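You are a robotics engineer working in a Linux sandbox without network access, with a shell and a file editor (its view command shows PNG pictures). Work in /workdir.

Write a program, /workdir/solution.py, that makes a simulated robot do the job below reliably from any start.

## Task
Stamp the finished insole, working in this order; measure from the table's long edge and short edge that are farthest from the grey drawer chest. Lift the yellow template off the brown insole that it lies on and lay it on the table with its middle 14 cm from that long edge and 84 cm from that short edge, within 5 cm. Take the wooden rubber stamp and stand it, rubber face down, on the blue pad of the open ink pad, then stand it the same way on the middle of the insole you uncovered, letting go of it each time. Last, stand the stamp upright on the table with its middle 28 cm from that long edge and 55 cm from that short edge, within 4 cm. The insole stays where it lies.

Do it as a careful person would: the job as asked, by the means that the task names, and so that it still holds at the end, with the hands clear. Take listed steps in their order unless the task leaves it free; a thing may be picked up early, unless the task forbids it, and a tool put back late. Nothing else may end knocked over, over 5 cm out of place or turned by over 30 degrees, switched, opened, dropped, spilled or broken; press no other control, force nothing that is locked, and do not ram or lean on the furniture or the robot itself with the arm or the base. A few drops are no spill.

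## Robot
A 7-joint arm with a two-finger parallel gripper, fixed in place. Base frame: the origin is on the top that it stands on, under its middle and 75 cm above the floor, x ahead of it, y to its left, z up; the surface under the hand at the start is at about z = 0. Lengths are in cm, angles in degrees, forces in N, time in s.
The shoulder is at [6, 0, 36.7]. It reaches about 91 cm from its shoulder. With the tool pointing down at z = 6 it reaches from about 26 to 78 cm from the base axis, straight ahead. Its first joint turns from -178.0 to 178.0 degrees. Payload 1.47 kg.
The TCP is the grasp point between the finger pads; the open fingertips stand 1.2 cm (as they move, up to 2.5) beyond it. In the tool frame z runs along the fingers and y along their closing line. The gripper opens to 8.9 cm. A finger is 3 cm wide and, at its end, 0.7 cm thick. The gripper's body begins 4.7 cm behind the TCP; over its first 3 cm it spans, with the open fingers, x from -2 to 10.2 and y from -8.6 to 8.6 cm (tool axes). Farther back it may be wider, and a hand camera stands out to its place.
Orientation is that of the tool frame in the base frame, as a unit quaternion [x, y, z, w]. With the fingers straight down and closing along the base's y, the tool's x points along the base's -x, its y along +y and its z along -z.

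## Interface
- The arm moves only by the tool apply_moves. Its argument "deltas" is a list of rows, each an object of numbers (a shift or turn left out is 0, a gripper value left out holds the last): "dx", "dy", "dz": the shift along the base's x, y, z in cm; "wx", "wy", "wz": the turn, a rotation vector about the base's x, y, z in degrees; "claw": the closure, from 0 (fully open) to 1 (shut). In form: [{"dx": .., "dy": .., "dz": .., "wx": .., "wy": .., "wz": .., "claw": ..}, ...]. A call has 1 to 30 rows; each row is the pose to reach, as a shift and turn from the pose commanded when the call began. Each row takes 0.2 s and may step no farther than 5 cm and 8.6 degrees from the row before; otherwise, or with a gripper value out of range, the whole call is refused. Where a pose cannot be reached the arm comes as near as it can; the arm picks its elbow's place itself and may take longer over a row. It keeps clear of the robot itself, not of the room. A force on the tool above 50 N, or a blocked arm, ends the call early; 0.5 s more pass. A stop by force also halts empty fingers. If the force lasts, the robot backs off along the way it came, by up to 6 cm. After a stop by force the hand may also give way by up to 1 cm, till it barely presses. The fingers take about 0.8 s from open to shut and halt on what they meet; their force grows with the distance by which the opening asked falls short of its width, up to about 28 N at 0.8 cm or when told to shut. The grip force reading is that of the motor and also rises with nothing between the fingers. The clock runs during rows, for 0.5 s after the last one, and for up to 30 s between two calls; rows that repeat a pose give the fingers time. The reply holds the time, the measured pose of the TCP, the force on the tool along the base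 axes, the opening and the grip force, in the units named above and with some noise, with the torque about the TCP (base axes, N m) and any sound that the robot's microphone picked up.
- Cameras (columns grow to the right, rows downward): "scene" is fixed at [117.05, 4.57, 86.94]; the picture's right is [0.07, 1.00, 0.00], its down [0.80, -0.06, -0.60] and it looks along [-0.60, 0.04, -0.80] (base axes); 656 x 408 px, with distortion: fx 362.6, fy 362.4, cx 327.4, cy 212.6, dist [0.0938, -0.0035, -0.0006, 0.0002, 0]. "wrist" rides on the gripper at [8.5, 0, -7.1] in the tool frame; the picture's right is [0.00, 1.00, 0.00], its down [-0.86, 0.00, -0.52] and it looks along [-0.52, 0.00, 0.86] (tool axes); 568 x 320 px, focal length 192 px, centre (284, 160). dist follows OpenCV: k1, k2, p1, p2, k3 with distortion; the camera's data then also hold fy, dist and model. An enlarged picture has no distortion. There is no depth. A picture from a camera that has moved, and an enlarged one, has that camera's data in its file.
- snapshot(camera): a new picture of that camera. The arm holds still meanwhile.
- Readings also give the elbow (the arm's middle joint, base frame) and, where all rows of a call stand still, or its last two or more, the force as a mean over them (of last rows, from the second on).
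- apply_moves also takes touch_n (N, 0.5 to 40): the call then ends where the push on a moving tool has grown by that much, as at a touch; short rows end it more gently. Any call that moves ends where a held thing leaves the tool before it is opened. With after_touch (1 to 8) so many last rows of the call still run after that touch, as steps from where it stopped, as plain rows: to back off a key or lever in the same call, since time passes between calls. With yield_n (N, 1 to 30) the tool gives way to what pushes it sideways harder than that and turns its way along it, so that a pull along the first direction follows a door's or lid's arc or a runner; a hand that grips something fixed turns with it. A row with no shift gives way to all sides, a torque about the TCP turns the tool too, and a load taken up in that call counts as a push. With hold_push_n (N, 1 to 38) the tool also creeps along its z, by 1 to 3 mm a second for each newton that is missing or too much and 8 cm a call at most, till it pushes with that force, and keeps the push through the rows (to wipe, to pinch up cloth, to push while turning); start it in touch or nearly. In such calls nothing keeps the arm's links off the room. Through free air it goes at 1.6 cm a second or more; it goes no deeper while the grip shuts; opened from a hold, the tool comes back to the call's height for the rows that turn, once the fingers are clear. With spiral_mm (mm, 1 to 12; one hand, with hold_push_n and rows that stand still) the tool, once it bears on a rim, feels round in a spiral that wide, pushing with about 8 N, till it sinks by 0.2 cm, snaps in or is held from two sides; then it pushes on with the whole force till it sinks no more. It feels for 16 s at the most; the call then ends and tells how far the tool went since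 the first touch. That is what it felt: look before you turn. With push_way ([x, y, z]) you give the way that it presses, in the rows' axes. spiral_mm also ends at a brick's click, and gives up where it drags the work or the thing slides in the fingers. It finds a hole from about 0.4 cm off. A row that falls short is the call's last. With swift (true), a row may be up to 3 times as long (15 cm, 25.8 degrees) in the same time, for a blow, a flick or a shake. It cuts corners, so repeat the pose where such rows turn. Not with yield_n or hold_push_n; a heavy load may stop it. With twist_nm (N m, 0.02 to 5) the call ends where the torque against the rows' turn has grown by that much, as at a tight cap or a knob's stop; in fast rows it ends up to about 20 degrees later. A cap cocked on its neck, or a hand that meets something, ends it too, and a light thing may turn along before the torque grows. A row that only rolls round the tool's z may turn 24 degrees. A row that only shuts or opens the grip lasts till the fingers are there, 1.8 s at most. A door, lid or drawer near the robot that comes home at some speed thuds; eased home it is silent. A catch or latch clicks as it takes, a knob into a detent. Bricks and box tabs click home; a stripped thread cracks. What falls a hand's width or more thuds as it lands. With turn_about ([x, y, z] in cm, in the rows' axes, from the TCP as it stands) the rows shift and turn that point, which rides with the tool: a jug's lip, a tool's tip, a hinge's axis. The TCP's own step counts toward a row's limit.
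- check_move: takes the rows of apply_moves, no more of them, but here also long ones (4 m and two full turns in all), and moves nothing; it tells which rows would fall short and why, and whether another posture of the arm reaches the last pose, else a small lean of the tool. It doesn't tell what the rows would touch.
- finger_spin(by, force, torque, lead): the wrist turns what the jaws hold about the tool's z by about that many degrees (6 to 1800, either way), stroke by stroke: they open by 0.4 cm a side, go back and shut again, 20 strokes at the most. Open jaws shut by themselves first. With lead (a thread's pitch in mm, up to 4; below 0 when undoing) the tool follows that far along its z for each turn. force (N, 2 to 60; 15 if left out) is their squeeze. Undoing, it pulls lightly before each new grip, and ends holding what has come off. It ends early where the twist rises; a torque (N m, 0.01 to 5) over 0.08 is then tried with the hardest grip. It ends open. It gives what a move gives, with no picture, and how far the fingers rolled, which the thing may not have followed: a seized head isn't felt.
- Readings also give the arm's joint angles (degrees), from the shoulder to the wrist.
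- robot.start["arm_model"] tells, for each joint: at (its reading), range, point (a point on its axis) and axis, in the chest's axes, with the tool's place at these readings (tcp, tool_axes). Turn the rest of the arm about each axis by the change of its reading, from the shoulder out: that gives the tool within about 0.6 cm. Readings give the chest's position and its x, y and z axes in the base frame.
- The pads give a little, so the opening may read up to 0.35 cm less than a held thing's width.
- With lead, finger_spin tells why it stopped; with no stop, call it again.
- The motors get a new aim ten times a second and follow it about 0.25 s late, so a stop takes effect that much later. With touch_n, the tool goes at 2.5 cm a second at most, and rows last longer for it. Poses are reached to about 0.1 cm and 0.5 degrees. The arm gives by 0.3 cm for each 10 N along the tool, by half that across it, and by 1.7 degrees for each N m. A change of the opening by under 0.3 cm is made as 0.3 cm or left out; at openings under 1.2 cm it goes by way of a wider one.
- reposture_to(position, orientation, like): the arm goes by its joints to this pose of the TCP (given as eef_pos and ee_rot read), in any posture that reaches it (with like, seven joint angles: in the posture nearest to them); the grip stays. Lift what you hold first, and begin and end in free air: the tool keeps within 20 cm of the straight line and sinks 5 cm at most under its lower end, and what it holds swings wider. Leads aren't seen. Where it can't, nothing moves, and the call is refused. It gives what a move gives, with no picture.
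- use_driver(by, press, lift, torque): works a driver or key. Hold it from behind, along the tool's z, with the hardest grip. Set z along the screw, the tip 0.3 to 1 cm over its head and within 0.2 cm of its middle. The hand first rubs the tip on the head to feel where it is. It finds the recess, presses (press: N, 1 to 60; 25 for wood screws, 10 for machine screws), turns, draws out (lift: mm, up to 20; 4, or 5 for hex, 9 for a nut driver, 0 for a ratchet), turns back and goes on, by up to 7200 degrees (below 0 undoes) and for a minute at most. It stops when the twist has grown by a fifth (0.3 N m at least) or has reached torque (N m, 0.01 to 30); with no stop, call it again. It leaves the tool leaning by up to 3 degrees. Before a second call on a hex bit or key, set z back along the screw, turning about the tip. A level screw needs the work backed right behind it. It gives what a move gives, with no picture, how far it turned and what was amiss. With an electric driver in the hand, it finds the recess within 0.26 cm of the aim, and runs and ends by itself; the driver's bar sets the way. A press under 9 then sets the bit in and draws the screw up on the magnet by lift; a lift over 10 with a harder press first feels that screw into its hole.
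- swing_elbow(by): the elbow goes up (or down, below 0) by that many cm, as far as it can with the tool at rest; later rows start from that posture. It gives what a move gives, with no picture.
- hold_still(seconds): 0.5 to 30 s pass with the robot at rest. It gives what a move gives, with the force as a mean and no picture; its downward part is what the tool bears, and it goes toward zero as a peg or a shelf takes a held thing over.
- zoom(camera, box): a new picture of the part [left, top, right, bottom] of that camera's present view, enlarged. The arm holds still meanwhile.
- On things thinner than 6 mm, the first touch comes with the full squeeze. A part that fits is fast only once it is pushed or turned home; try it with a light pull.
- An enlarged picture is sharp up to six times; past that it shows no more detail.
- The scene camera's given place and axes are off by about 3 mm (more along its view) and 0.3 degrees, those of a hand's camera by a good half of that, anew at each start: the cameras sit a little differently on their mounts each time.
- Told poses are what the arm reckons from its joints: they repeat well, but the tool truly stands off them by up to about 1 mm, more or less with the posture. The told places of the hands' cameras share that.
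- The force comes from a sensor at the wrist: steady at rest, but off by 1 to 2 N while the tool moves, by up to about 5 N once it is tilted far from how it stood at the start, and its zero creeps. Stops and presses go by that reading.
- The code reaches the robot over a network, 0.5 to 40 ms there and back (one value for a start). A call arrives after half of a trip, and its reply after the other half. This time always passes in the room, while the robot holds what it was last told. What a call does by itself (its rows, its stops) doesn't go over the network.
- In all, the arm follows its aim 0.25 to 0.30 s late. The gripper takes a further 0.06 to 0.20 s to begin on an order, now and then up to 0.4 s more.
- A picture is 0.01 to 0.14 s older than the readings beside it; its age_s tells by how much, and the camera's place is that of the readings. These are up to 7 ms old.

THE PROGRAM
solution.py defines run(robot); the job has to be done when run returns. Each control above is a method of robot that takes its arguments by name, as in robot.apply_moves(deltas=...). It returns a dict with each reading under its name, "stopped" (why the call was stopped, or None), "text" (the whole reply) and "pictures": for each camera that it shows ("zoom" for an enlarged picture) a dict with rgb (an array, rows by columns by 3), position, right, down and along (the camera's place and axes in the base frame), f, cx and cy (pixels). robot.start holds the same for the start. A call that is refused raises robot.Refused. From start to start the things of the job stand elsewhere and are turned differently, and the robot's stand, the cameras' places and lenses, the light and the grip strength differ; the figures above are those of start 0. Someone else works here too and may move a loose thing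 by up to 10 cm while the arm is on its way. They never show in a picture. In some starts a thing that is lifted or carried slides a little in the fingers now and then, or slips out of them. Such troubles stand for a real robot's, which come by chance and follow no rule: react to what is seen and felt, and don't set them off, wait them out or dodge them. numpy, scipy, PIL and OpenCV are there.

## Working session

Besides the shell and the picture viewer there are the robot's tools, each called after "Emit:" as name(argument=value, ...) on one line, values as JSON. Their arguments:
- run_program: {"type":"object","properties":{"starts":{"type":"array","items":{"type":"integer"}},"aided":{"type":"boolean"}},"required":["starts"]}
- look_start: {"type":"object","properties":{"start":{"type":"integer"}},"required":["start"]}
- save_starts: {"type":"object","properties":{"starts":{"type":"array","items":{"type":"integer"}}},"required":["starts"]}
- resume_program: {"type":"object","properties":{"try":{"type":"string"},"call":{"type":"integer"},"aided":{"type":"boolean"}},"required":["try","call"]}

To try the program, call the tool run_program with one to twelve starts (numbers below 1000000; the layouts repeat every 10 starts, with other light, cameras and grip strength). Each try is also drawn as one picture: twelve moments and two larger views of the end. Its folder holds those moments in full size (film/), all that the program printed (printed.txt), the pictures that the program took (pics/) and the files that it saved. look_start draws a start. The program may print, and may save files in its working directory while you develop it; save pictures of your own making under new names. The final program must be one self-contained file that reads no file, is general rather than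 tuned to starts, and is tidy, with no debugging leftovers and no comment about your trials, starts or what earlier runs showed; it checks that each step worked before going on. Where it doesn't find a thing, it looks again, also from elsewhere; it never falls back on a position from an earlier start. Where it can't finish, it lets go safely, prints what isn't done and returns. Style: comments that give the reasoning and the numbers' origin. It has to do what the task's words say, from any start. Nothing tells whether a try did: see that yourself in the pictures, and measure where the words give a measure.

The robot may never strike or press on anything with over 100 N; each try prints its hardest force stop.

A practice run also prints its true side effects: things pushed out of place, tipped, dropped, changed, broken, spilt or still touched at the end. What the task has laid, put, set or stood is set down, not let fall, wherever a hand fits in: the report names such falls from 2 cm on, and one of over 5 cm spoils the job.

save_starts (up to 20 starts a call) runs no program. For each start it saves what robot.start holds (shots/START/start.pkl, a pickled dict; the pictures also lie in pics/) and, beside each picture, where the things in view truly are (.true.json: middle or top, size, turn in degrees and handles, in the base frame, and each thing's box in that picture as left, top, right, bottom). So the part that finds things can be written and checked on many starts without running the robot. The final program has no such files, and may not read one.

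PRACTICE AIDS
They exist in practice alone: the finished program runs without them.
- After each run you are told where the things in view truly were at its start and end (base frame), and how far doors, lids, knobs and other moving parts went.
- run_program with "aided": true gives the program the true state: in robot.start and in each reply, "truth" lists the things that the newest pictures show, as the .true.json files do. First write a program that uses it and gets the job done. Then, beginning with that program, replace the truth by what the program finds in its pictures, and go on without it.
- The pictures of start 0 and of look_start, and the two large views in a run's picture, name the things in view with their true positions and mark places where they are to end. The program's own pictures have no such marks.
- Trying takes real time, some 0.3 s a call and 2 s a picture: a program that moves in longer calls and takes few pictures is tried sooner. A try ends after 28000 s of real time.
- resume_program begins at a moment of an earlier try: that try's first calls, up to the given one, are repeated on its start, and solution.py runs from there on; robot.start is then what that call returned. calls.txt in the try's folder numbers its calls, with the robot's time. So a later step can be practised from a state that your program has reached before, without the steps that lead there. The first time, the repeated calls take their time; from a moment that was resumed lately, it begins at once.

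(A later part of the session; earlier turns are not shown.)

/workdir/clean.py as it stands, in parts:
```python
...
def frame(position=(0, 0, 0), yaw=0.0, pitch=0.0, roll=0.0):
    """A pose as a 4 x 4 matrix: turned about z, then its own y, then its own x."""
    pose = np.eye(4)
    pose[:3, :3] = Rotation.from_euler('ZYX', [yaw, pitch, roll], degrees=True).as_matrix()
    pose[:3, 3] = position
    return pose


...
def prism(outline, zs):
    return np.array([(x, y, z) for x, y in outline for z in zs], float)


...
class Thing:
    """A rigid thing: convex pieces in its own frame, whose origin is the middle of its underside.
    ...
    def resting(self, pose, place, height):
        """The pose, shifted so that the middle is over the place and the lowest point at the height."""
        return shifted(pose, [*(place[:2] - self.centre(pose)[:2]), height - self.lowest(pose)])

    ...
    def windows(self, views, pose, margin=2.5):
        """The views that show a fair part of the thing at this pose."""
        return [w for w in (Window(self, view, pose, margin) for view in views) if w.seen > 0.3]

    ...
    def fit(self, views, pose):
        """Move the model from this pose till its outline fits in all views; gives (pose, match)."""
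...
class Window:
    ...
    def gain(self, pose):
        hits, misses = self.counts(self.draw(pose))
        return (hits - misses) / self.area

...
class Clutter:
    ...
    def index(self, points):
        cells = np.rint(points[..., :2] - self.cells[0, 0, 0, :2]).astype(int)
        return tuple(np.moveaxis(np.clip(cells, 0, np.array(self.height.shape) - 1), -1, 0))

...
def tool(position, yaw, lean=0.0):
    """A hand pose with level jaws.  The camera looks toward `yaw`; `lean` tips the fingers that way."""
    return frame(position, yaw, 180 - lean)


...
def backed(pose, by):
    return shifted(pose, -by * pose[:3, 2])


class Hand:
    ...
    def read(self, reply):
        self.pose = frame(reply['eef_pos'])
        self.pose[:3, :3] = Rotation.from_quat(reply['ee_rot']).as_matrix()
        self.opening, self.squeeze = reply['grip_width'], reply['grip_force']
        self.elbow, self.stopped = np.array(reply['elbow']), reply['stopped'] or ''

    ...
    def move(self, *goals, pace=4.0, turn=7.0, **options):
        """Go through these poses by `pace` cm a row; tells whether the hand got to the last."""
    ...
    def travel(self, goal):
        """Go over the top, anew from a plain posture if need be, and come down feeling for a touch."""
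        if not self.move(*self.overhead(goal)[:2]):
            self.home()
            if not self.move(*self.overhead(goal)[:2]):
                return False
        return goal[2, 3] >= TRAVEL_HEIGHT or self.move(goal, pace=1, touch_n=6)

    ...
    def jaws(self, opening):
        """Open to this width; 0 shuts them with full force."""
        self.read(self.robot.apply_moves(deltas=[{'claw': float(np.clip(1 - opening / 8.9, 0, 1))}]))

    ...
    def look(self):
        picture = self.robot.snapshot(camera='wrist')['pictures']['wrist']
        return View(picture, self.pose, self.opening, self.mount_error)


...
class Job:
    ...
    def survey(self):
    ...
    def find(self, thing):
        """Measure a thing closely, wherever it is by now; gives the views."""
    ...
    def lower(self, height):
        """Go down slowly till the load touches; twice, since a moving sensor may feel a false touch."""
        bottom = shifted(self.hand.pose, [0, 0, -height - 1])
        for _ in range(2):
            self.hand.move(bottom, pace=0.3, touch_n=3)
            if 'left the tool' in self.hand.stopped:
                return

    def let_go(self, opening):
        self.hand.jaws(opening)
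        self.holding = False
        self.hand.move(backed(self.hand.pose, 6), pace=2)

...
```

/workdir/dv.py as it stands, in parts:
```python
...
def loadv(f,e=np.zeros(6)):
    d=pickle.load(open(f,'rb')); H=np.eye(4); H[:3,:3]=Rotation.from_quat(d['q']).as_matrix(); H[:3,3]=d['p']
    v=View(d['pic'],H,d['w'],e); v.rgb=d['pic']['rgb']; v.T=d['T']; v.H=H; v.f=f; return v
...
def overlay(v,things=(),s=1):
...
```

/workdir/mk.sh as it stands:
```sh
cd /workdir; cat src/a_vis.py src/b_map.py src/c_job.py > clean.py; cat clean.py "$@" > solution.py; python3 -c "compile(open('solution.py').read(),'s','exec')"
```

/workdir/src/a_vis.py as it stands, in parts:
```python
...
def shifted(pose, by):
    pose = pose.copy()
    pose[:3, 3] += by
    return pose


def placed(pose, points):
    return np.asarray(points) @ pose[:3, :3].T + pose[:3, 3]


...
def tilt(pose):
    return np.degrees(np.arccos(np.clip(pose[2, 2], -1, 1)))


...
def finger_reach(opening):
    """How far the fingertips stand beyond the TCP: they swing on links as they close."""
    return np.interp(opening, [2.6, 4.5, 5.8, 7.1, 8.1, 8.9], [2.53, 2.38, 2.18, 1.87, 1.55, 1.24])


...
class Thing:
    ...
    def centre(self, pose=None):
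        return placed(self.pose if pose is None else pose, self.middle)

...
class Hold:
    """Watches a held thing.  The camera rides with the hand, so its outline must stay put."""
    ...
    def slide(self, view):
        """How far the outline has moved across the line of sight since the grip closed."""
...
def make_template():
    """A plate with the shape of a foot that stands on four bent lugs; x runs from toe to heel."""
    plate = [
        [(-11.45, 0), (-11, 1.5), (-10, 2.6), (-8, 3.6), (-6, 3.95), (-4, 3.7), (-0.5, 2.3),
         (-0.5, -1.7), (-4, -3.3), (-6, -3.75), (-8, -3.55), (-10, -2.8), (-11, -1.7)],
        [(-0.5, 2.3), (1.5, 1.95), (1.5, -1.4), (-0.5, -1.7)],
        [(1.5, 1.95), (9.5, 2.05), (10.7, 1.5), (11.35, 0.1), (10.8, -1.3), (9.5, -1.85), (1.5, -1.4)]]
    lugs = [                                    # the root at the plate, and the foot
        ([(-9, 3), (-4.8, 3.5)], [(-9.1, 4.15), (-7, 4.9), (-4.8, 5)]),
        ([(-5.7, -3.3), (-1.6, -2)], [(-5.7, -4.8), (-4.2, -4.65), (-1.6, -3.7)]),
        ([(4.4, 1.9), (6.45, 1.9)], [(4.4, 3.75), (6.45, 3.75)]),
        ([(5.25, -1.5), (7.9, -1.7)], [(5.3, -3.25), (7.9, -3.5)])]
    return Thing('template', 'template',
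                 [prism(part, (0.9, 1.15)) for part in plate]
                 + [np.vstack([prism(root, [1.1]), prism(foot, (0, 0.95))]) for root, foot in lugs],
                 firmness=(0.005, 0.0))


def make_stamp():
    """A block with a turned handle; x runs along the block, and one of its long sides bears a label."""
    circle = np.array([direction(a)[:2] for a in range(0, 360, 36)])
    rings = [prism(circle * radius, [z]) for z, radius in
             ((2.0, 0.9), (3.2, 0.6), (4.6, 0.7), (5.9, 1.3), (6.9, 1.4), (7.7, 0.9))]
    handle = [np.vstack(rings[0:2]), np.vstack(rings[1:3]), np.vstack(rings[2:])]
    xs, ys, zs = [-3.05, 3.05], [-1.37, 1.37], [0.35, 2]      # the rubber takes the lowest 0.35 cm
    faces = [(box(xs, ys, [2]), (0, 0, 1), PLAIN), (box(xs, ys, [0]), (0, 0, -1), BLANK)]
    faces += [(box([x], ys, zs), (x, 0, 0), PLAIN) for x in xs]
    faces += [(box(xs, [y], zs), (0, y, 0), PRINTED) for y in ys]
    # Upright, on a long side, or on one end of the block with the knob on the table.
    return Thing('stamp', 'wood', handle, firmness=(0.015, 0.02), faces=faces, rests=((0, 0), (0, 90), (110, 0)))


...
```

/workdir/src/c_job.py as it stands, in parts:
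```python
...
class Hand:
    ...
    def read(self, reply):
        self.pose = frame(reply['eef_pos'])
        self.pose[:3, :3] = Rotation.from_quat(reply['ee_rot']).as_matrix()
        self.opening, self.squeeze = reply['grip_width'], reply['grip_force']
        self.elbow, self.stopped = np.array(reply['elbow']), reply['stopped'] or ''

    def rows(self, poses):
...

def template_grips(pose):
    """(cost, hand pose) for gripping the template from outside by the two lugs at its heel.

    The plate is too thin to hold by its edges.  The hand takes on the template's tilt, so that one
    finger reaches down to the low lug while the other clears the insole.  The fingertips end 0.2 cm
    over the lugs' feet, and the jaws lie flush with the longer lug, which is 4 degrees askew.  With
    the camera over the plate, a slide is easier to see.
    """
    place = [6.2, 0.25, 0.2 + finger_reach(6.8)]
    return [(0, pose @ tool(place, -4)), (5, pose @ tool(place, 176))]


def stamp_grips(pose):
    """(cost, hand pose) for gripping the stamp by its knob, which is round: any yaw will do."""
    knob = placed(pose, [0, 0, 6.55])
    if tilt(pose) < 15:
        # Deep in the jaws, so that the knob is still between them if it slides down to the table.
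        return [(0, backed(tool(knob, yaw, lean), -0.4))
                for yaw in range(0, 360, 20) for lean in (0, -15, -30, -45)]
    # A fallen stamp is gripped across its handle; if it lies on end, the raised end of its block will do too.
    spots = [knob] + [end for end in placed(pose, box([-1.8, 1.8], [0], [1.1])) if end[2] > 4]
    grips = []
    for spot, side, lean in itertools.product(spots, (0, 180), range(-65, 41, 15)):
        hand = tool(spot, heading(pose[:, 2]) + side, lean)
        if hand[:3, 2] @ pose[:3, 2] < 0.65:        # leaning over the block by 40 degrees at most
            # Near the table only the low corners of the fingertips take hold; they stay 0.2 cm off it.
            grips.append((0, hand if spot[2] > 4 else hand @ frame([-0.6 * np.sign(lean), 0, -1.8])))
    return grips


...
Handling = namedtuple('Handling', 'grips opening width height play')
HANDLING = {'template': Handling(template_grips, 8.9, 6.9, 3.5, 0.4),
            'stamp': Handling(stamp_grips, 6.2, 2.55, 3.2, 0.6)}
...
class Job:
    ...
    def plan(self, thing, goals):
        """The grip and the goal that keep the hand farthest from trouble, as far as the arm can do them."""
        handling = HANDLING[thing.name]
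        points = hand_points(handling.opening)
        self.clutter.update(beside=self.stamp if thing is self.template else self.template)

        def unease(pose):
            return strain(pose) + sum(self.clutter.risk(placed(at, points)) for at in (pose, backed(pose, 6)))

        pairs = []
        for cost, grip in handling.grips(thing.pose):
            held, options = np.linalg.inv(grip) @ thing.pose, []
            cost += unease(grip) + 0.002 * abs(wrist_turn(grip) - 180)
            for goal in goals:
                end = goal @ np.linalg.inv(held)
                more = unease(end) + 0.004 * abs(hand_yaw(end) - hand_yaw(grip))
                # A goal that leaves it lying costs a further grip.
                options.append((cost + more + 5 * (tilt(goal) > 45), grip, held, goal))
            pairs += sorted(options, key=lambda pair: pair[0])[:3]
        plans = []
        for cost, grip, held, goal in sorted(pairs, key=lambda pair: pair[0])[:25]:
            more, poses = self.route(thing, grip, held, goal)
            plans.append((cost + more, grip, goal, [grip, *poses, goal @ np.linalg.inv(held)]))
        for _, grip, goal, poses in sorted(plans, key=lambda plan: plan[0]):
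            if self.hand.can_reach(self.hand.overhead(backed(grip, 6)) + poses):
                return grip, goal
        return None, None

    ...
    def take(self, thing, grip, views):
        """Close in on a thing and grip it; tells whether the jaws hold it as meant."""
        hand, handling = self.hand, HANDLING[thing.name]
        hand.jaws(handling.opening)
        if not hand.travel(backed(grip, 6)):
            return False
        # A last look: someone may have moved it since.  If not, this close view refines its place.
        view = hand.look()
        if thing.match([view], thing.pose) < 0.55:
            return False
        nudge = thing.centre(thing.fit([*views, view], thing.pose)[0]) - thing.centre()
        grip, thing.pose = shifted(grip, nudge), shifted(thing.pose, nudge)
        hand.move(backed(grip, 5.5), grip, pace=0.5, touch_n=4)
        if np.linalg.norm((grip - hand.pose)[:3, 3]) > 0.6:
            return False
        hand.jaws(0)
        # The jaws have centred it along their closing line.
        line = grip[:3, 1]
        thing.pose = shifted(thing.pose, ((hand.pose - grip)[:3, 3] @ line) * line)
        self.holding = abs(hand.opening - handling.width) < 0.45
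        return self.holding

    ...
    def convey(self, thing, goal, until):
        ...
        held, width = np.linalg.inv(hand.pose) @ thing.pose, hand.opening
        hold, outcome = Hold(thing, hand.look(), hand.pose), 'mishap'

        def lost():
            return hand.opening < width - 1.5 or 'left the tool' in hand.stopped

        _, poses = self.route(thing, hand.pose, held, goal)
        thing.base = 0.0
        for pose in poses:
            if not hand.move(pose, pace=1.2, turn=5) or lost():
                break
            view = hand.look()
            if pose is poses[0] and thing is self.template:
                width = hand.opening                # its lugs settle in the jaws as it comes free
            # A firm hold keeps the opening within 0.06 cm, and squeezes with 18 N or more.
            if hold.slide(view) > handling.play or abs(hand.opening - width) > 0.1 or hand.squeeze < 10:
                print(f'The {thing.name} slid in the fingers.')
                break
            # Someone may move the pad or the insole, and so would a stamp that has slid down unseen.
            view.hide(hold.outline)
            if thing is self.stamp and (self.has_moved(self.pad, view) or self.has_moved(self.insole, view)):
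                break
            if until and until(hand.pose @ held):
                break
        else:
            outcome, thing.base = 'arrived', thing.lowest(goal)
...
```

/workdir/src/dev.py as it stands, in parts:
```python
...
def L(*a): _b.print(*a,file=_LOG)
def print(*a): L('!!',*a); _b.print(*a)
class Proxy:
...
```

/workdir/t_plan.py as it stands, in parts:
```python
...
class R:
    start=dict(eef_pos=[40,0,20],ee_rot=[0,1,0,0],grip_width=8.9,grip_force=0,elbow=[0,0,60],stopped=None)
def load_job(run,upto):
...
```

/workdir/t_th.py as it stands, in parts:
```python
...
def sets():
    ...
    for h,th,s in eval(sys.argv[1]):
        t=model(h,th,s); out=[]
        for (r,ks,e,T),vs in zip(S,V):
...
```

```bash
cd /workdir && cat > t_th2.py <<'EOF'
from t_th import *
S=[s for s in sets() if s[3][2]>2][::2]+[s for s in sets() if s[3][2]<2][::2]
V=[[loadv(f'{r}/d{k:03d}_pic.pkl',e) for k in ks] for r,ks,e,T in S]
xs=[-11.2,-10.2,-8.2,-6.1,-4,-2,-0.3,1.3,3,6,9.6,10.9]
left=[1.5,2.65,3.65,4.03,3.75,3.0,2.35,2.05,2.0,2.05,2.1,1.5]; right=[-1.7,-2.85,-3.6,-3.8,-3.35,-2.4,-1.75,-1.45,-1.5,-1.7,-1.9,-1.3]
lug=[-9.3,4.2,-4.9,5.1, -5.8,-4.9,-1.6,-3.8, 4.5,3.8,6.6,3.8, 5.4,-3.3,8.05,-3.55]
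root=[-9.2,3.1,-4.9,3.6, -5.8,-3.4,-1.6,-2.05, 4.5,1.9,6.6,1.9, 5.35,-1.5,8.05,-1.7]
P=np.array(left+right+lug+root+[-11.7,11.6, 0.65,0.45,0.55, 0,0,0,0, 0,0])
def build(P):
    l,r,lg,rt=P[:12],P[12:24],P[24:40].reshape(4,2,2),P[40:56].reshape(4,2,2); x0,x1,h,h0,hl=P[56:61]; ft=P[61:65]; zt,zh=P[65:67]
    pts=lambda i,j:[(xs[k],l[k]) for k in range(i,j)]+[(xs[k],r[k]) for k in range(i,j)]
    parts=[[(x0,0)]+pts(0,6),pts(5,7),pts(6,8),pts(7,9),pts(8,12)+[(x1,0.1)]]
    sol=[prism(p,(h0,h)) for p in parts]+[np.vstack([prism(rt[k],[h]),prism(lg[k],(ft[k],hl))]) for k in range(4)]
    for s in sol: s[:,2]+=zt*np.clip((-s[:,0]-4)/7,0,1)**2*(s[:,2]>0.3)+zh*np.clip((s[:,0]-3)/8,0,1)*(s[:,2]>0.3)
    return Thing('template','template',sol,firmness=(0.005,0.0))
t=build(P); poses=[t.resting(frame(yaw=T[1]+180,pitch=2*(T[2]>2),roll=-7*(T[2]>2)),T[0],0) for r,ks,e,T in S]
for it in range(4):
    t=build(P); poses=[t.fit(vs,p)[0] for vs,p in zip(V,poses)]; W=[(w,p) for vs,p in zip(V,poses) for w in t.windows(vs,p)]
    def sc(P):
        t=build(P); g=0
        for w,p in W: w.thing=t; g+=w.gain(p)
        return g/len(W)
    best=sc(P)
    for step in(0.2,0.1,0.05):
        for i in list(range(61))+[65,66]:
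            for d in(step,-step):
                while True:
                    Q=P.copy(); Q[i]+=d; s=sc(Q)
                    if s>best+2e-5 and Q[59]<Q[58]: best,P=s,Q
                    else: break
    E=np.array([Rotation.from_matrix(p[:3,:3]).as_euler('ZYX',degrees=True)[1:] for p in poses]); tl=np.array([s[3][2]>2 for s in S])
    print(it,round(best,4),E[tl].mean(0).round(1),E[tl].std(0).round(1),E[~tl].mean(0).round(1),E[~tl].std(0).round(1),P[56:].round(2),flush=True)
print(xs); print(P[:12].round(2),P[12:24].round(2),P[24:40].round(2),P[40:56].round(2),sep='\n'); np.save('view/P.npy',P)
t=build(P); cv2.imwrite('view/one.png',np.vstack([np.hstack([overlay(V[i][k],[(t,poses[i])],2)[60:580,200:940] for k in(0,2)]) for i in(0,3)]))
EOF
time python3 t_th2.py
```

```text
0 0.9006 [ 2.  -6.3] [0.2 0.5] [ 0.3 -0.7] [0.2 0.6] [-11.4   11.55   0.6    0.2    0.5    0.     0.     0.     0.     0.05
  -0.3 ]
1 0.9464 [ 1.8 -6.7] [0.2 0.3] [ 0.3 -0.1] [0.4 0.4] [-11.4   11.55   0.6    0.3    0.5    0.     0.     0.     0.     0.05
  -0.3 ]
2 0.946 [ 1.6 -6.5] [0.2 0.5] [ 0.  -0.3] [0.4 0.6] [-11.4   11.55   0.6    0.3    0.5    0.     0.     0.     0.     0.15
  -0.3 ]
3 0.9454 [ 1.5 -6.4] [0.2 0.5] [-0.2 -0.1] [0.3 0.6] [-11.4   11.55   0.6    0.3    0.5    0.     0.     0.     0.     0.2
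  -0.3 ]
[-11.2, -10.2, -8.2, -6.1, -4, -2, -0.3, 1.3, 3, 6, 9.6, 10.9]
[1.   2.5  3.4  4.03 3.65 2.95 2.25 1.95 1.85 2.1  2.   1.5 ]
[-1.55 -2.65 -3.6  -3.85 -3.35 -2.4  -1.75 -1.4  -1.35 -1.7  -1.8  -1.35]
[-8.8   4.35 -5.2   4.9  -5.5  -5.   -1.85 -3.9   4.7   3.7   6.3   3.7
  5.6  -3.2   7.85 -3.45]
[-9.1   3.1  -4.5   3.6  -6.15 -3.6  -1.6  -2.4   4.4   2.1   6.55  2.3
  5.2  -1.2   8.15 -1.9 ]
real	0m41.897s
user	0m41.497s
sys	0m0.502s
```

View /workdir/view/one.png

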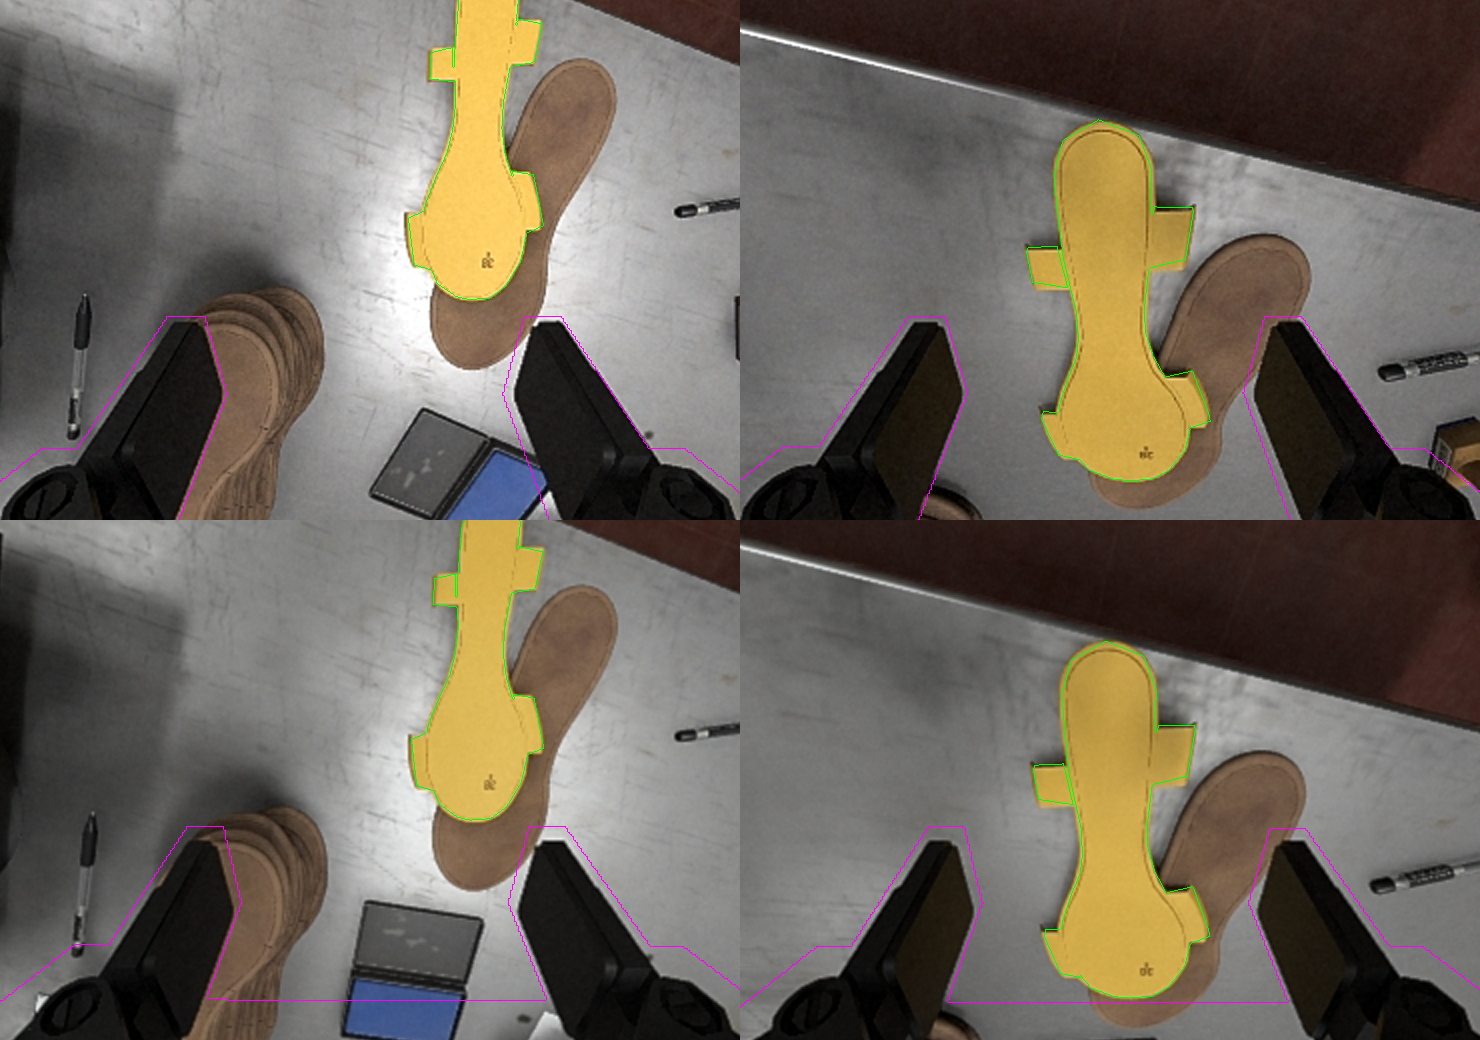

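```bash
cd /workdir && cp -r src src_bak_019 && python3 - <<'EOF'
s=open('src/a_vis.py').read()
a=s.index('    plate = ['); b=s.index('def make_stamp')
s=s[:a]+'''    plate = [
        [(-11.45, 0), (-11.1, 1.2), (-10.2, 2.5), (-8.2, 3.5), (-6.1, 4), (-4, 3.65), (-0.3, 2.25),
         (-0.3, -1.75), (-4, -3.35), (-6.1, -3.85), (-8.2, -3.6), (-10.2, -2.65), (-11.1, -1.55)],
        [(-0.3, 2.25), (2, 1.9), (2, -1.35), (-0.3, -1.75)],
        [(2, 1.9), (6, 2.1), (9.6, 2), (10.9, 1.5), (11.55, 0.1), (10.9, -1.35), (9.6, -1.8), (6, -1.7), (2, -1.35)]]
    lugs = [                                    # the root at the plate, and the foot
        ([(-9.1, 3.1), (-4.6, 3.6)], [(-9, 4.3), (-7, 4.85), (-5, 4.95)]),
        ([(-6, -3.6), (-1.6, -2.3)], [(-5.6, -4.95), (-4.2, -4.7), (-1.75, -3.85)]),
        ([(4.4, 2), (6.5, 2)], [(4.55, 3.75), (6.4, 3.75)]),
        ([(5.25, -1.5), (8.05, -1.7)], [(5.45, -3.25), (7.9, -3.5)])]
    return Thing('template', 'template',
                 [prism(part, (0.45, 0.7)) for part in plate]
                 + [np.vstack([prism(root, [0.7]), prism(foot, (0, 0.55))]) for root, foot in lugs],
                 firmness=(0.005, 0.0))


'''+s[b:]
open('src/a_vis.py','w').write(s)
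EOF
sed -i 's/t=model(h,th,s); out/t=model(h,th,s) if h else make_template(); out/' t_th.py; python3 t_th.py "[(0,0,0)]"
cat > src/dev_grip.py <<'EOF'

# ======== template grip sweep
def _exp(robot):
    job=Job(robot); job.survey(); th=job.template; h=job.hand; job.find(th); home=th.pose.copy()
    for x,d,yaw,roll,side,last in PAR:
        views=job.find(th)
        grip=th.pose@frame([x,0.25+side,d],roll=roll)@tool([0,0,finger_reach(3.9)],yaw)
        h.jaws(5.1); h.travel(backed(grip,6)); v=h.look()
        p2=th.fit([*views,v],th.pose)[0]; grip=p2@np.linalg.inv(th.pose)@grip; th.pose=p2
        h.move(backed(grip,5.5),grip,pace=0.5,touch_n=4); short=h.pose[2,3]-grip[2,3]; h.jaws(0); g=h.pose.copy(); w=h.opening; held=np.linalg.inv(g)@th.pose; F=robot.last['wrist_force'][2]
        T0=robot.T['right marking template']; tips=sorted(placed(g,[0,s*w/2,finger_reach(w)])[2] for s in(-1,1)); hold=Hold(th,h.look(),h.pose)
        up=shifted(g,[0,0,3.4]); h.move(up,pace=1.2); s1=hold.slide(h.look()); T1=robot.T['right marking template']; w1=h.opening; z1=h.pose[2,3]
        h.move(shifted(up,[-4,0,0]),pace=1.2); h.move(shifted(up,[-8,0,0]),pace=1.2); h.move(up,pace=1.2); s2=hold.slide(h.look()); T2=robot.T['right marking template']; w2=h.opening
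        L('RES x%.1f d%.2f y%d r%d s%.1f tips %.2f %.2f short %.2f F %.1f roll %.1f tilt %s %s w %.2f %.2f %.2f sag %.2f %.2f sl %.2f %.2f'%(x,d,yaw,roll,side,*tips,short,F,180-tilt(g),T0[2],T2[2],w,w1,w2,T1[0][2]-T0[0][2]-z1+g[2,3],T2[0][2]-T0[0][2]-h.pose[2,3]+g[2,3],s1,s2),robot.T['right insole'][:2])
        if w2>1:
            if last: home=job.template_goal
            h.move(shifted(up,[*(th.centre(home)-th.centre())[:2],0]),pace=1.2); job.lower(4); th.pose=h.pose@held
        job.let_go(5.1)
PAR=[(2.2,0.1,0,0,0,0),(2.2,0.1,0,-3,0,0),(2.2,0.1,0,-6,0,0),(1.6,0.1,0,-2,0,0),(2.6,0.1,0,-2,0,0),(2.2,0.1,4,-2,0,0),(2.2,0.1,-4,-2,0,0),(2.2,-0.1,0,-2,0.25,0),(2.2,0.25,0,-2,0,0),(2.2,0.1,0,3,0,1),
     (2.2,0.1,0,0,0,0),(2.2,0.0,0,0,0,0),(2.2,0.25,0,0,0,0),(2.2,0.15,0,-3,0,0),(1.6,0.1,180,0,0,0),(2.2,0.15,0,3,0,0),(2.2,0.4,0,0,0,0)]
def run(robot):
    try: _exp(Proxy(robot))
    except Exception: L(_tb.format_exc()); raise
EOF
sh mk.sh src/dev.py src/dev_grip.py
```

```text
50 26
(0, 0, 0) tilted 12 match,pitch,roll,low,gain [ 0.985  2.202 -6.391  0.     0.921] [0.   0.21 0.57 0.   0.02]
(0, 0, 0) flat   13 match,pitch,roll,low,gain [ 0.988  0.531 -1.102  0.     0.892] [0.   0.38 0.53 0.   0.05]
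```

Emit:
run_program(starts=[23,24], aided=true)

```text
start 23: the program ran to its end; ended at 791 s after 514 calls; force stops 0; side effects: none; picture: runs/021_start23/film.png
truly, at the start (base frame, cm): right marking template middle [42.6, 23.8, 1.0], turned -72.0 degrees; table front strip top [20.0, 21.5, 0.0], turned 180.0 degrees; rubber stamp middle [79.7, 19.1, 3.9], turned 31.0 degrees; ink pad top [49.0, -0.4, 1.4], turned 180.0 degrees; right insole middle [48.1, 19.0, 0.6], turned -90.0 degrees; table marking spot top [73.0, 10.0, 0.0], turned 180.0 degrees; marked left insole middle [30.4, -3.2, 5.5], turned 91.0 degrees; marked left insole middle [29.7, -3.9, 6.8], turned 87.0 degrees; marked left insole middle [29.4, -4.5, 7.4], turned 86.0 degrees; marked left insole middle [29.9, -4.5, 6.2], turned 87.0 degrees; marked left insole middle [30.9, -4.1, 4.3], turned 91.0 degrees; marked left insole middle [30.7, -4.6, 4.9], turned 90.0 degrees; marked left insole middle [32.4, -3.4, 1.8], turned 92.0 degrees; marked left insole middle [31.3, -5.0, 3.7], turned 93.0 degrees; marked left insole middle [31.7, -4.9, 2.5], turned 91.0 degrees; marked left insole middle [31.9, -5.5, 3.1], turned 93.0 degrees
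truly, at the end (base frame, cm): right marking template middle [30.4, 20.6, 0.5], turned -76.0 degrees; table front strip top [20.0, 21.5, 0.0], turned 180.0 degrees; rubber stamp middle [79.7, 19.1, 3.9], turned 31.0 degrees; ink pad top [49.0, -0.4, 1.4], turned 180.0 degrees; right insole middle [45.0, 18.1, 0.6], turned -79.0 degrees; table marking spot top [73.0, 10.0, 0.0], turned 180.0 degrees; marked left insole middle [30.2, -3.5, 5.5], turned 93.0 degrees; marked left insole middle [29.5, -4.2, 6.8], turned 89.0 degrees; marked left insole middle [32.4, -3.4, 1.8], turned 92.0 degrees; marked left insole middle [30.9, -4.1, 4.3], turned 91.0 degrees; marked left insole middle [29.3, -4.9, 7.4], turned 88.0 degrees; marked left insole middle [30.7, -4.7, 4.9], turned 91.0 degrees; marked left insole middle [29.7, -4.9, 6.2], turned 88.0 degrees; marked left insole middle [31.3, -5.0, 3.7], turned 93.0 degrees; marked left insole middle [31.7, -4.9, 2.5], turned 91.0 degrees; marked left insole middle [32.5, -4.9, 1.1], turned 97.0 degrees

start 24: the program ran to its end; ended at 786 s after 525 calls; force stops 0; side effects: none; picture: runs/021_start24/film.png
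truly, at the start (base frame, cm): right marking template middle [42.6, 23.8, 1.0], turned -72.0 degrees; table front strip top [20.0, 21.5, 0.0], turned 180.0 degrees; rubber stamp middle [77.1, 7.7, 3.9], turned 1.0 degrees; ink pad top [45.8, -3.1, 1.4], turned -96.0 degrees; right insole middle [48.1, 19.0, 0.6], turned -90.0 degrees; table marking spot top [73.0, 10.0, 0.0], turned 180.0 degrees; pen middle [65.8, 27.6, 0.5], turned -153.0 degrees; ink pad middle [49.4, -3.4, 0.8], turned -96.0 degrees; marked left insole middle [30.4, -3.2, 5.5], turned 91.0 degrees; marked left insole middle [29.7, -3.9, 6.8], turned 87.0 degrees; marked left insole middle [29.4, -4.5, 7.4], turned 86.0 degrees; marked left insole middle [29.9, -4.5, 6.2], turned 87.0 degrees; marked left insole middle [30.9, -4.1, 4.3], turned 91.0 degrees; marked left insole middle [30.7, -4.6, 4.9], turned 90.0 degrees; marked left insole middle [32.4, -3.4, 1.8], turned 92.0 degrees; marked left insole middle [31.3, -5.0, 3.7], turned 93.0 degrees
truly, at the end (base frame, cm): right marking template middle [31.7, 22.4, 0.5], turned -64.0 degrees; table front strip top [20.0, 21.5, 0.0], turned 180.0 degrees; rubber stamp middle [77.1, 7.7, 3.9], turned 1.0 degrees; ink pad top [45.8, -3.1, 1.4], turned -96.0 degrees; right insole middle [47.8, 18.9, 0.6], turned -88.0 degrees; table marking spot top [73.0, 10.0, 0.0], turned 180.0 degrees; marked left insole middle [30.4, -3.2, 5.5], turned 91.0 degrees; marked left insole middle [29.7, -3.9, 6.8], turned 87.0 degrees; marked left insole middle [29.4, -4.5, 7.4], turned 86.0 degrees; marked left insole middle [29.9, -4.5, 6.2], turned 87.0 degrees; marked left insole middle [30.9, -4.1, 4.3], turned 91.0 degrees; marked left insole middle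 [30.7, -4.6, 4.9], turned 90.0 degrees; marked left insole middle [32.4, -3.4, 1.8], turned 92.0 degrees; marked left insole middle [31.3, -5.0, 3.7], turned 93.0 degrees; marked left insole middle [31.7, -4.9, 2.5], turned 91.0 degrees; marked left insole middle [31.9, -5.5, 3.1], turned 93.0 degrees
```

```bash
cd /workdir && for r in runs/021_*; do echo $r; grep -h RES $r/log.txt | sed 's/array//'; tail -1 $r/log.txt | cut -c1-100; done
```

```text
runs/021_start23
RES x2.2 d0.10 y0 r0 s0.0 tips 0.59 0.82 short 0.09 F 2.6 roll 4.1 tilt 8 8 w 3.97 3.97 3.97 sag -0.07 -0.01 sl 0.06 0.12 (([47.8, 19. ,  0.6]), -88.0)
RES x2.2 d0.10 y0 r-3 s0.0 tips 0.40 0.84 short 0.00 F 4.0 roll 6.9 tilt 7 7 w 3.84 3.84 3.84 sag 0.01 0.08 sl 0.11 0.11 (([47.5, 18.9,  0.6]), -86.0)
RES x2.2 d0.10 y0 r-6 s0.0 tips 0.31 0.87 short 0.03 F 4.3 roll 8.8 tilt 7 8 w 3.84 3.84 3.84 sag 0.05 0.03 sl 0.06 0.06 (([47.3, 18.9,  0.6]), -84.0)
RES x1.6 d0.10 y0 r-2 s0.0 tips 0.54 0.86 short 0.19 F 2.7 roll 4.7 tilt 7 7 w 4.16 4.16 4.16 sag 0.05 0.08 sl 0.06 0.06 (([46.9, 18.8,  0.6]), -84.0)
RES x2.6 d0.10 y0 r-2 s0.0 tips 0.39 0.76 short 0.14 F 4.1 roll 5.8 tilt 6 6 w 3.63 3.63 3.63 sag 0.04 0.04 sl 0.06 0.06 (([46.4, 18.6,  0.6]), -83.0)
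RES x2.2 d0.10 y4 r-2 s0.0 tips 0.36 0.76 short 0.09 F 3.8 roll 6.2 tilt 5 6 w 3.80 3.80 3.80 sag -0.04 0.01 sl 0.00 0.00 (([46. , 18.5,  0.6]), -81.0)
RES x2.2 d0.10 y-4 r-2 s0.0 tips 0.50 0.86 short 0.22 F 2.7 roll 5.4 tilt 5 5 w 3.84 3.84 3.84 sag -0.01 0.05 sl 0.00 0.06 (([45.6, 18.4,  0.6]), -80.0)
RES x2.2 d-0.10 y0 r-2 s0.2 tips 0.49 0.84 short 0.41 F 3.3 roll 5.2 tilt 4 4 w 3.84 3.84 3.84 sag -0.07 -0.03 sl 0.00 0.00 (([45.3, 18.3,  0.6]), -79.0)
RES x2.2 d0.25 y0 r-2 s0.0 tips 0.48 0.86 short 0.05 F 2.9 roll 5.6 tilt 4 5 w 3.93 3.93 3.93 sag 0.00 -0.01 sl 0.00 0.00 (([45. , 18.3,  0.6]), -78.0)
RES x2.2 d0.10 y0 r3 s0.0 tips 0.88 0.90 short 0.43 F 2.3 roll 0.4 tilt 2 2 w 3.89 3.89 3.89 sag -0.01 0.01 sl 0.00 0.00 (([45. , 18.1,  0.6]), -79.0)
RES x2.2 d0.10 y0 r0 s0.0 tips 0.38 0.38 short -0.05 F 0.9 roll 3.2 tilt 5 4 w 3.97 3.97 3.97 sag 0.02 0.03 sl 0.00 0.00 (([45. , 18.1,  0.6]), -79.0)
RES x2.2 d0.00 y0 r0 s0.0 tips 0.09 0.16 short 0.03 F 1.1 roll 1.2 tilt 1 1 w 3.93 3.93 3.93 sag -0.00 0.01 sl 0.00 0.00 (([45. , 18.1,  0.6]), -79.0)
RES x2.2 d0.25 y0 r0 s0.0 tips 0.34 0.34 short 0.05 F 0.9 roll 0.3 tilt 1 1 w 3.97 3.97 3.97 sag 0.06 -0.00 sl 0.00 0.00 (([45. , 18.1,  0.6]), -79.0)
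RES x2.2 d0.15 y0 r-3 s0.0 tips 0.08 0.32 short -0.04 F 1.3 roll 3.5 tilt 1 2 w 3.97 3.97 3.97 sag 0.04 0.10 sl 0.00 0.06 (([45. , 18.1,  0.6]), -79.0)
RES x1.6 d0.10 y180 r0 s0.0 tips 0.25 0.27 short 0.00 F 0.8 roll 0.7 tilt 1 2 w 4.20 4.20 4.20 sag 0.06 0.10 sl 0.07 0.07 (([45. , 18.1,  0.6]), -79.0)
RES x2.2 d0.15 y0 r3 s0.0 tips 0.17 0.34 short 0.02 F 0.7 roll 2.6 tilt 1 1 w 3.97 3.97 3.97 sag -0.01 -0.03 sl 0.00 0.00 (([45. , 18.1,  0.6]), -79.0)
RES x2.2 d0.40 y0 r0 s0.0 tips 0.46 0.50 short -0.03 F 1.0 roll 0.6 tilt 1 1 w 3.97 3.97 3.97 sag 0.02 0.06 sl 0.06 0.06 (([45. , 18.1,  0.6]), -79.0)
  #514 apply 791.0 [29.73, 22.63, 8.85] y103 l1 F [-0.1, -0.1, 0.6] w 5.12 0.1 j [35, 9, 8, 157, -5,
runs/021_start24
RES x2.2 d0.10 y0 r0 s0.0 tips 0.46 0.92 short -0.03 F 0.4 roll 7.1 tilt 8 8 w 4.00 4.00 3.96 sag -0.03 -0.03 sl 0.06 0.00 (([48.1, 19. ,  0.6]), -90.0)
RES x2.2 d0.10 y0 r-3 s0.0 tips 0.41 1.06 short 0.04 F 0.5 roll 9.8 tilt 8 8 w 4.00 4.00 4.00 sag 0.10 0.01 sl 0.06 0.06 (([48.1, 19. ,  0.6]), -90.0)
RES x2.2 d0.10 y0 r-6 s0.0 tips 0.26 1.06 short 0.04 F 0.6 roll 11.8 tilt 8 8 w 3.96 3.96 3.96 sag 0.07 0.02 sl 0.06 0.06 (([48.1, 19. ,  0.6]), -90.0)
RES x1.6 d0.10 y0 r-2 s0.0 tips 0.46 1.05 short 0.03 F 0.6 roll 8.3 tilt 8 8 w 4.24 4.24 4.24 sag 0.01 0.06 sl 0.06 0.06 (([48.1, 19. ,  0.6]), -90.0)
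RES x2.6 d0.10 y0 r-2 s0.0 tips 0.40 0.97 short 0.05 F 0.4 roll 8.9 tilt 8 8 w 3.84 3.84 3.84 sag -0.07 0.00 sl 0.06 0.06 (([48.1, 19. ,  0.6]), -90.0)
RES x2.2 d0.10 y4 r-2 s0.0 tips 0.47 1.05 short 0.05 F 0.9 roll 9.0 tilt 8 8 w 3.92 3.92 3.92 sag -0.10 -0.04 sl 0.06 0.06 (([48.1, 19. ,  0.6]), -90.0)
RES x2.2 d0.10 y-4 r-2 s0.0 tips 0.42 1.04 short -0.01 F 0.8 roll 9.2 tilt 8 8 w 4.00 4.00 4.00 sag -0.01 -0.00 sl 0.06 0.06 (([48.1, 19. ,  0.6]), -90.0)
RES x2.2 d-0.10 y0 r-2 s0.2 tips 0.28 0.87 short 0.08 F 0.9 roll 9.0 tilt 8 8 w 3.96 3.96 3.96 sag 0.04 0.02 sl 0.06 0.06 (([48.1, 19. ,  0.6]), -90.0)
RES x2.2 d0.25 y0 r-2 s0.0 tips 0.52 1.05 short -0.04 F 1.4 roll 8.2 tilt 8 8 w 4.00 4.00 4.00 sag 0.08 -0.02 sl 0.06 0.06 (([48.1, 19. ,  0.6]), -90.0)
RES x2.2 d0.10 y0 r3 s0.0 tips 0.63 0.81 short 0.02 F 3.5 roll 3.6 tilt 8 8 w 3.96 3.96 3.96 sag -0.07 0.00 sl 0.06 0.06 (([47.8, 18.9,  0.6]), -88.0)
RES x2.2 d0.10 y0 r0 s0.0 tips 0.23 0.38 short 0.01 F 0.9 roll 2.3 tilt 1 1 w 4.00 4.00 4.00 sag 0.03 0.01 sl 0.06 0.06 (([47.8, 18.9,  0.6]), -88.0)
RES x2.2 d0.00 y0 r0 s0.0 tips 0.10 0.18 short 0.03 F 1.3 roll 1.3 tilt 1 1 w 4.00 4.00 4.00 sag 0.01 0.00 sl 0.00 0.00 (([47.8, 18.9,  0.6]), -88.0)
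RES x2.2 d0.25 y0 r0 s0.0 tips 0.35 0.42 short 0.03 F 0.8 roll 1.0 tilt 1 1 w 4.00 4.00 4.00 sag 0.02 0.10 sl 0.06 0.06 (([47.8, 18.9,  0.6]), -88.0)
RES x2.2 d0.15 y0 r-3 s0.0 tips 0.17 0.49 short 0.02 F 0.3 roll 4.6 tilt 2 1 w 4.00 4.00 4.00 sag 0.05 0.05 sl 0.06 0.06 (([47.8, 18.9,  0.6]), -88.0)
RES x1.6 d0.10 y180 r0 s0.0 tips 0.23 0.31 short -0.01 F 0.9 roll 1.4 tilt 1 1 w 4.24 4.24 4.24 sag 0.03 0.01 sl 0.07 0.07 (([47.8, 18.9,  0.6]), -88.0)
RES x2.2 d0.15 y0 r3 s0.0 tips 0.20 0.30 short 0.00 F 1.0 roll 1.4 tilt 1 1 w 4.00 4.00 4.00 sag 0.06 0.02 sl 0.06 0.06 (([47.8, 18.9,  0.6]), -88.0)
RES x2.2 d0.40 y0 r0 s0.0 tips 0.86 0.86 short -0.01 F 2.2 roll 2.3 tilt 2 1 w 0.00 0.00 0.00 sag -2.33 -3.42 sl 1.15 1.69 (([47.8, 18.9,  0.6]), -88.0)
  #525 apply 785.5 [28.8, 23.53, 12.76] y114 l2 F [-0.9, 0.2, 0.8] w 5.08 0.1 j [43, -2, 3, 160, -2,
```

```bash
cd /workdir && for r in runs/021_*; do grep -h "^UPDATE" $r/log.txt | sed 's/.*ypr//; s/ tilt.*//' | tr '\n' ' '; echo; done
python3 - <<'EOF'
s=open('src/c_job.py').read()
a=s.index('def template_grips'); b=s.index('def stamp_grips')
s=s[:a]+'''def template_grips(pose):
    """(cost, hand pose) for gripping the template by the edges of its waist, between the lugs.

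    The plate is only 0.45 cm over the lugs' feet, so the fingertips go down to 0.1 cm over them.
    Where one side lies on the insole, the hand rolls half as far again as the template does: one
    finger then reaches under the low edge while the other stays clear of the leather.
    """
    roll = np.degrees(np.arcsin(pose[2, 1]))
    waist = pose @ frame([2.2, 0.25, 0.1], roll=roll / 2)
    return [waist @ tool([0, 0, finger_reach(3.9)], yaw) for yaw in (0, 180)]


'''.replace('(cost, hand pose) for','Hand poses for')+s[b:]
s=s.replace('"""(cost, hand pose) for gripping the stamp','"""Hand poses for gripping the stamp')
s=s.replace('''        return [(0, backed(tool(knob, yaw, lean), -0.4))
                for yaw in range(0, 360, 20) for lean in (0, -15, -30, -45)]''','''        return [backed(tool(knob, yaw, lean), -0.4) for yaw in range(0, 360, 20) for lean in (0, -15, -30, -45)]''')
s=s.replace("grips.append((0, hand if spot[2] > 4 else hand @ frame([-0.6 * np.sign(lean), 0, -1.8])))","grips.append(hand if spot[2] > 4 else hand @ frame([-0.6 * np.sign(lean), 0, -1.8]))")
s=s.replace("for cost, grip in handling.grips(thing.pose):","for grip in handling.grips(thing.pose):")
s=s.replace("cost += unease(grip) +","cost = unease(grip) +")
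s=s.replace("Handling(template_grips, 8.9, 6.9, 3.5, 0.4)","Handling(template_grips, 5.1, 3.95, 3.5, 0.4)")
s=s.replace("self.elbow, self.stopped = np.array(reply['elbow']), reply['stopped'] or ''","self.elbow, self.stopped = np.array(reply['elbow']), reply['stopped'] or ''\n        self.push = reply['wrist_force'][2]")
s=s.replace('''        nudge = thing.centre(thing.fit([*views, view], thing.pose)[0]) - thing.centre()
''','''        nudge = (thing.centre(thing.fit([*views, view], thing.pose)[0]) - thing.centre()) * [1, 1, 0]
''')
s=s.replace('''        hand.move(backed(grip, 5.5), grip, pace=0.5, touch_n=4)
''','''        # A little too far and back: whatever a fingertip may touch, it is then free to close over it.
        hand.move(backed(grip, 5.5), backed(grip, -0.25), pace=0.5, touch_n=4)
        hand.move(backed(hand.pose, 0.25))
''')
s=s.replace('''        for pose in poses:
            if not hand.move(pose, pace=1.2, turn=5) or lost():
                break
            view = hand.look()
            if pose is poses[0] and thing is self.template:
                width = hand.opening                # its lugs settle in the jaws as it comes free
            # A firm hold keeps the opening within 0.06 cm, and squeezes with 18 N or more.
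            if hold.slide(view) > handling.play or abs(hand.opening - width) > 0.1 or hand.squeeze < 10:
''','''        for pose in poses:
            push = np.inf if pose is poses[0] else hand.push
            if not hand.move(pose, pace=1.2, turn=5) or lost():
                break
            view = hand.look()
            # A firm hold keeps the opening within one count (0.05 cm) and squeezes with 18 N or more,
            # and the upward push on a load that hangs free changes by under 1.5 N from step to step.
            if (hold.slide(view) > handling.play or abs(hand.opening - width) > 0.065
                    or hand.squeeze < 10 or hand.push - push > 1.8):
''')
open('src/c_job.py','w').write(s)
EOF
sed -i "s/grip_force=0,elbow/grip_force=0,wrist_force=[0,0,0],elbow/" t_plan.py; sh mk.sh src/dev.py; diff src_bak_019/c_job.py src/c_job.py | grep -c '^>'
```

```text
[108.   2.  -5.] [108.   3.  -5.] [107.   2.  -5.] [106.   2.  -3.] [106.   2.  -3.] [104.   1.  -4.] [105.   1.  -5.] [109.   1.  -4.] [105.   0.  -3.] [104.   0.  -3.] [103.   0.  -3.] [104.   4.  -1.] [104.   1.  -1.] [104.   0.  -0.] [104.   2.  -2.] [104.   1.  -0.] [104.   0.  -0.] [104.   0.  -1.] 
[108.   2.  -6.] [108.   3.  -6.] [108.   2.  -7.] [108.   2.  -6.] [108.   2.  -6.] [107.   2.  -7.] [108.   2.  -5.] [111.   2.  -7.] [112.   2.  -6.] [112.   2.  -5.] [111.   2.  -6.] [110.   1.  -2.] [110.   1.  -1.] [110.   0.  -1.] [112.   1.  -1.] [111.   1.  -1.] [112.   0.  -0.] [113.   0.  -0.] 
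23
```

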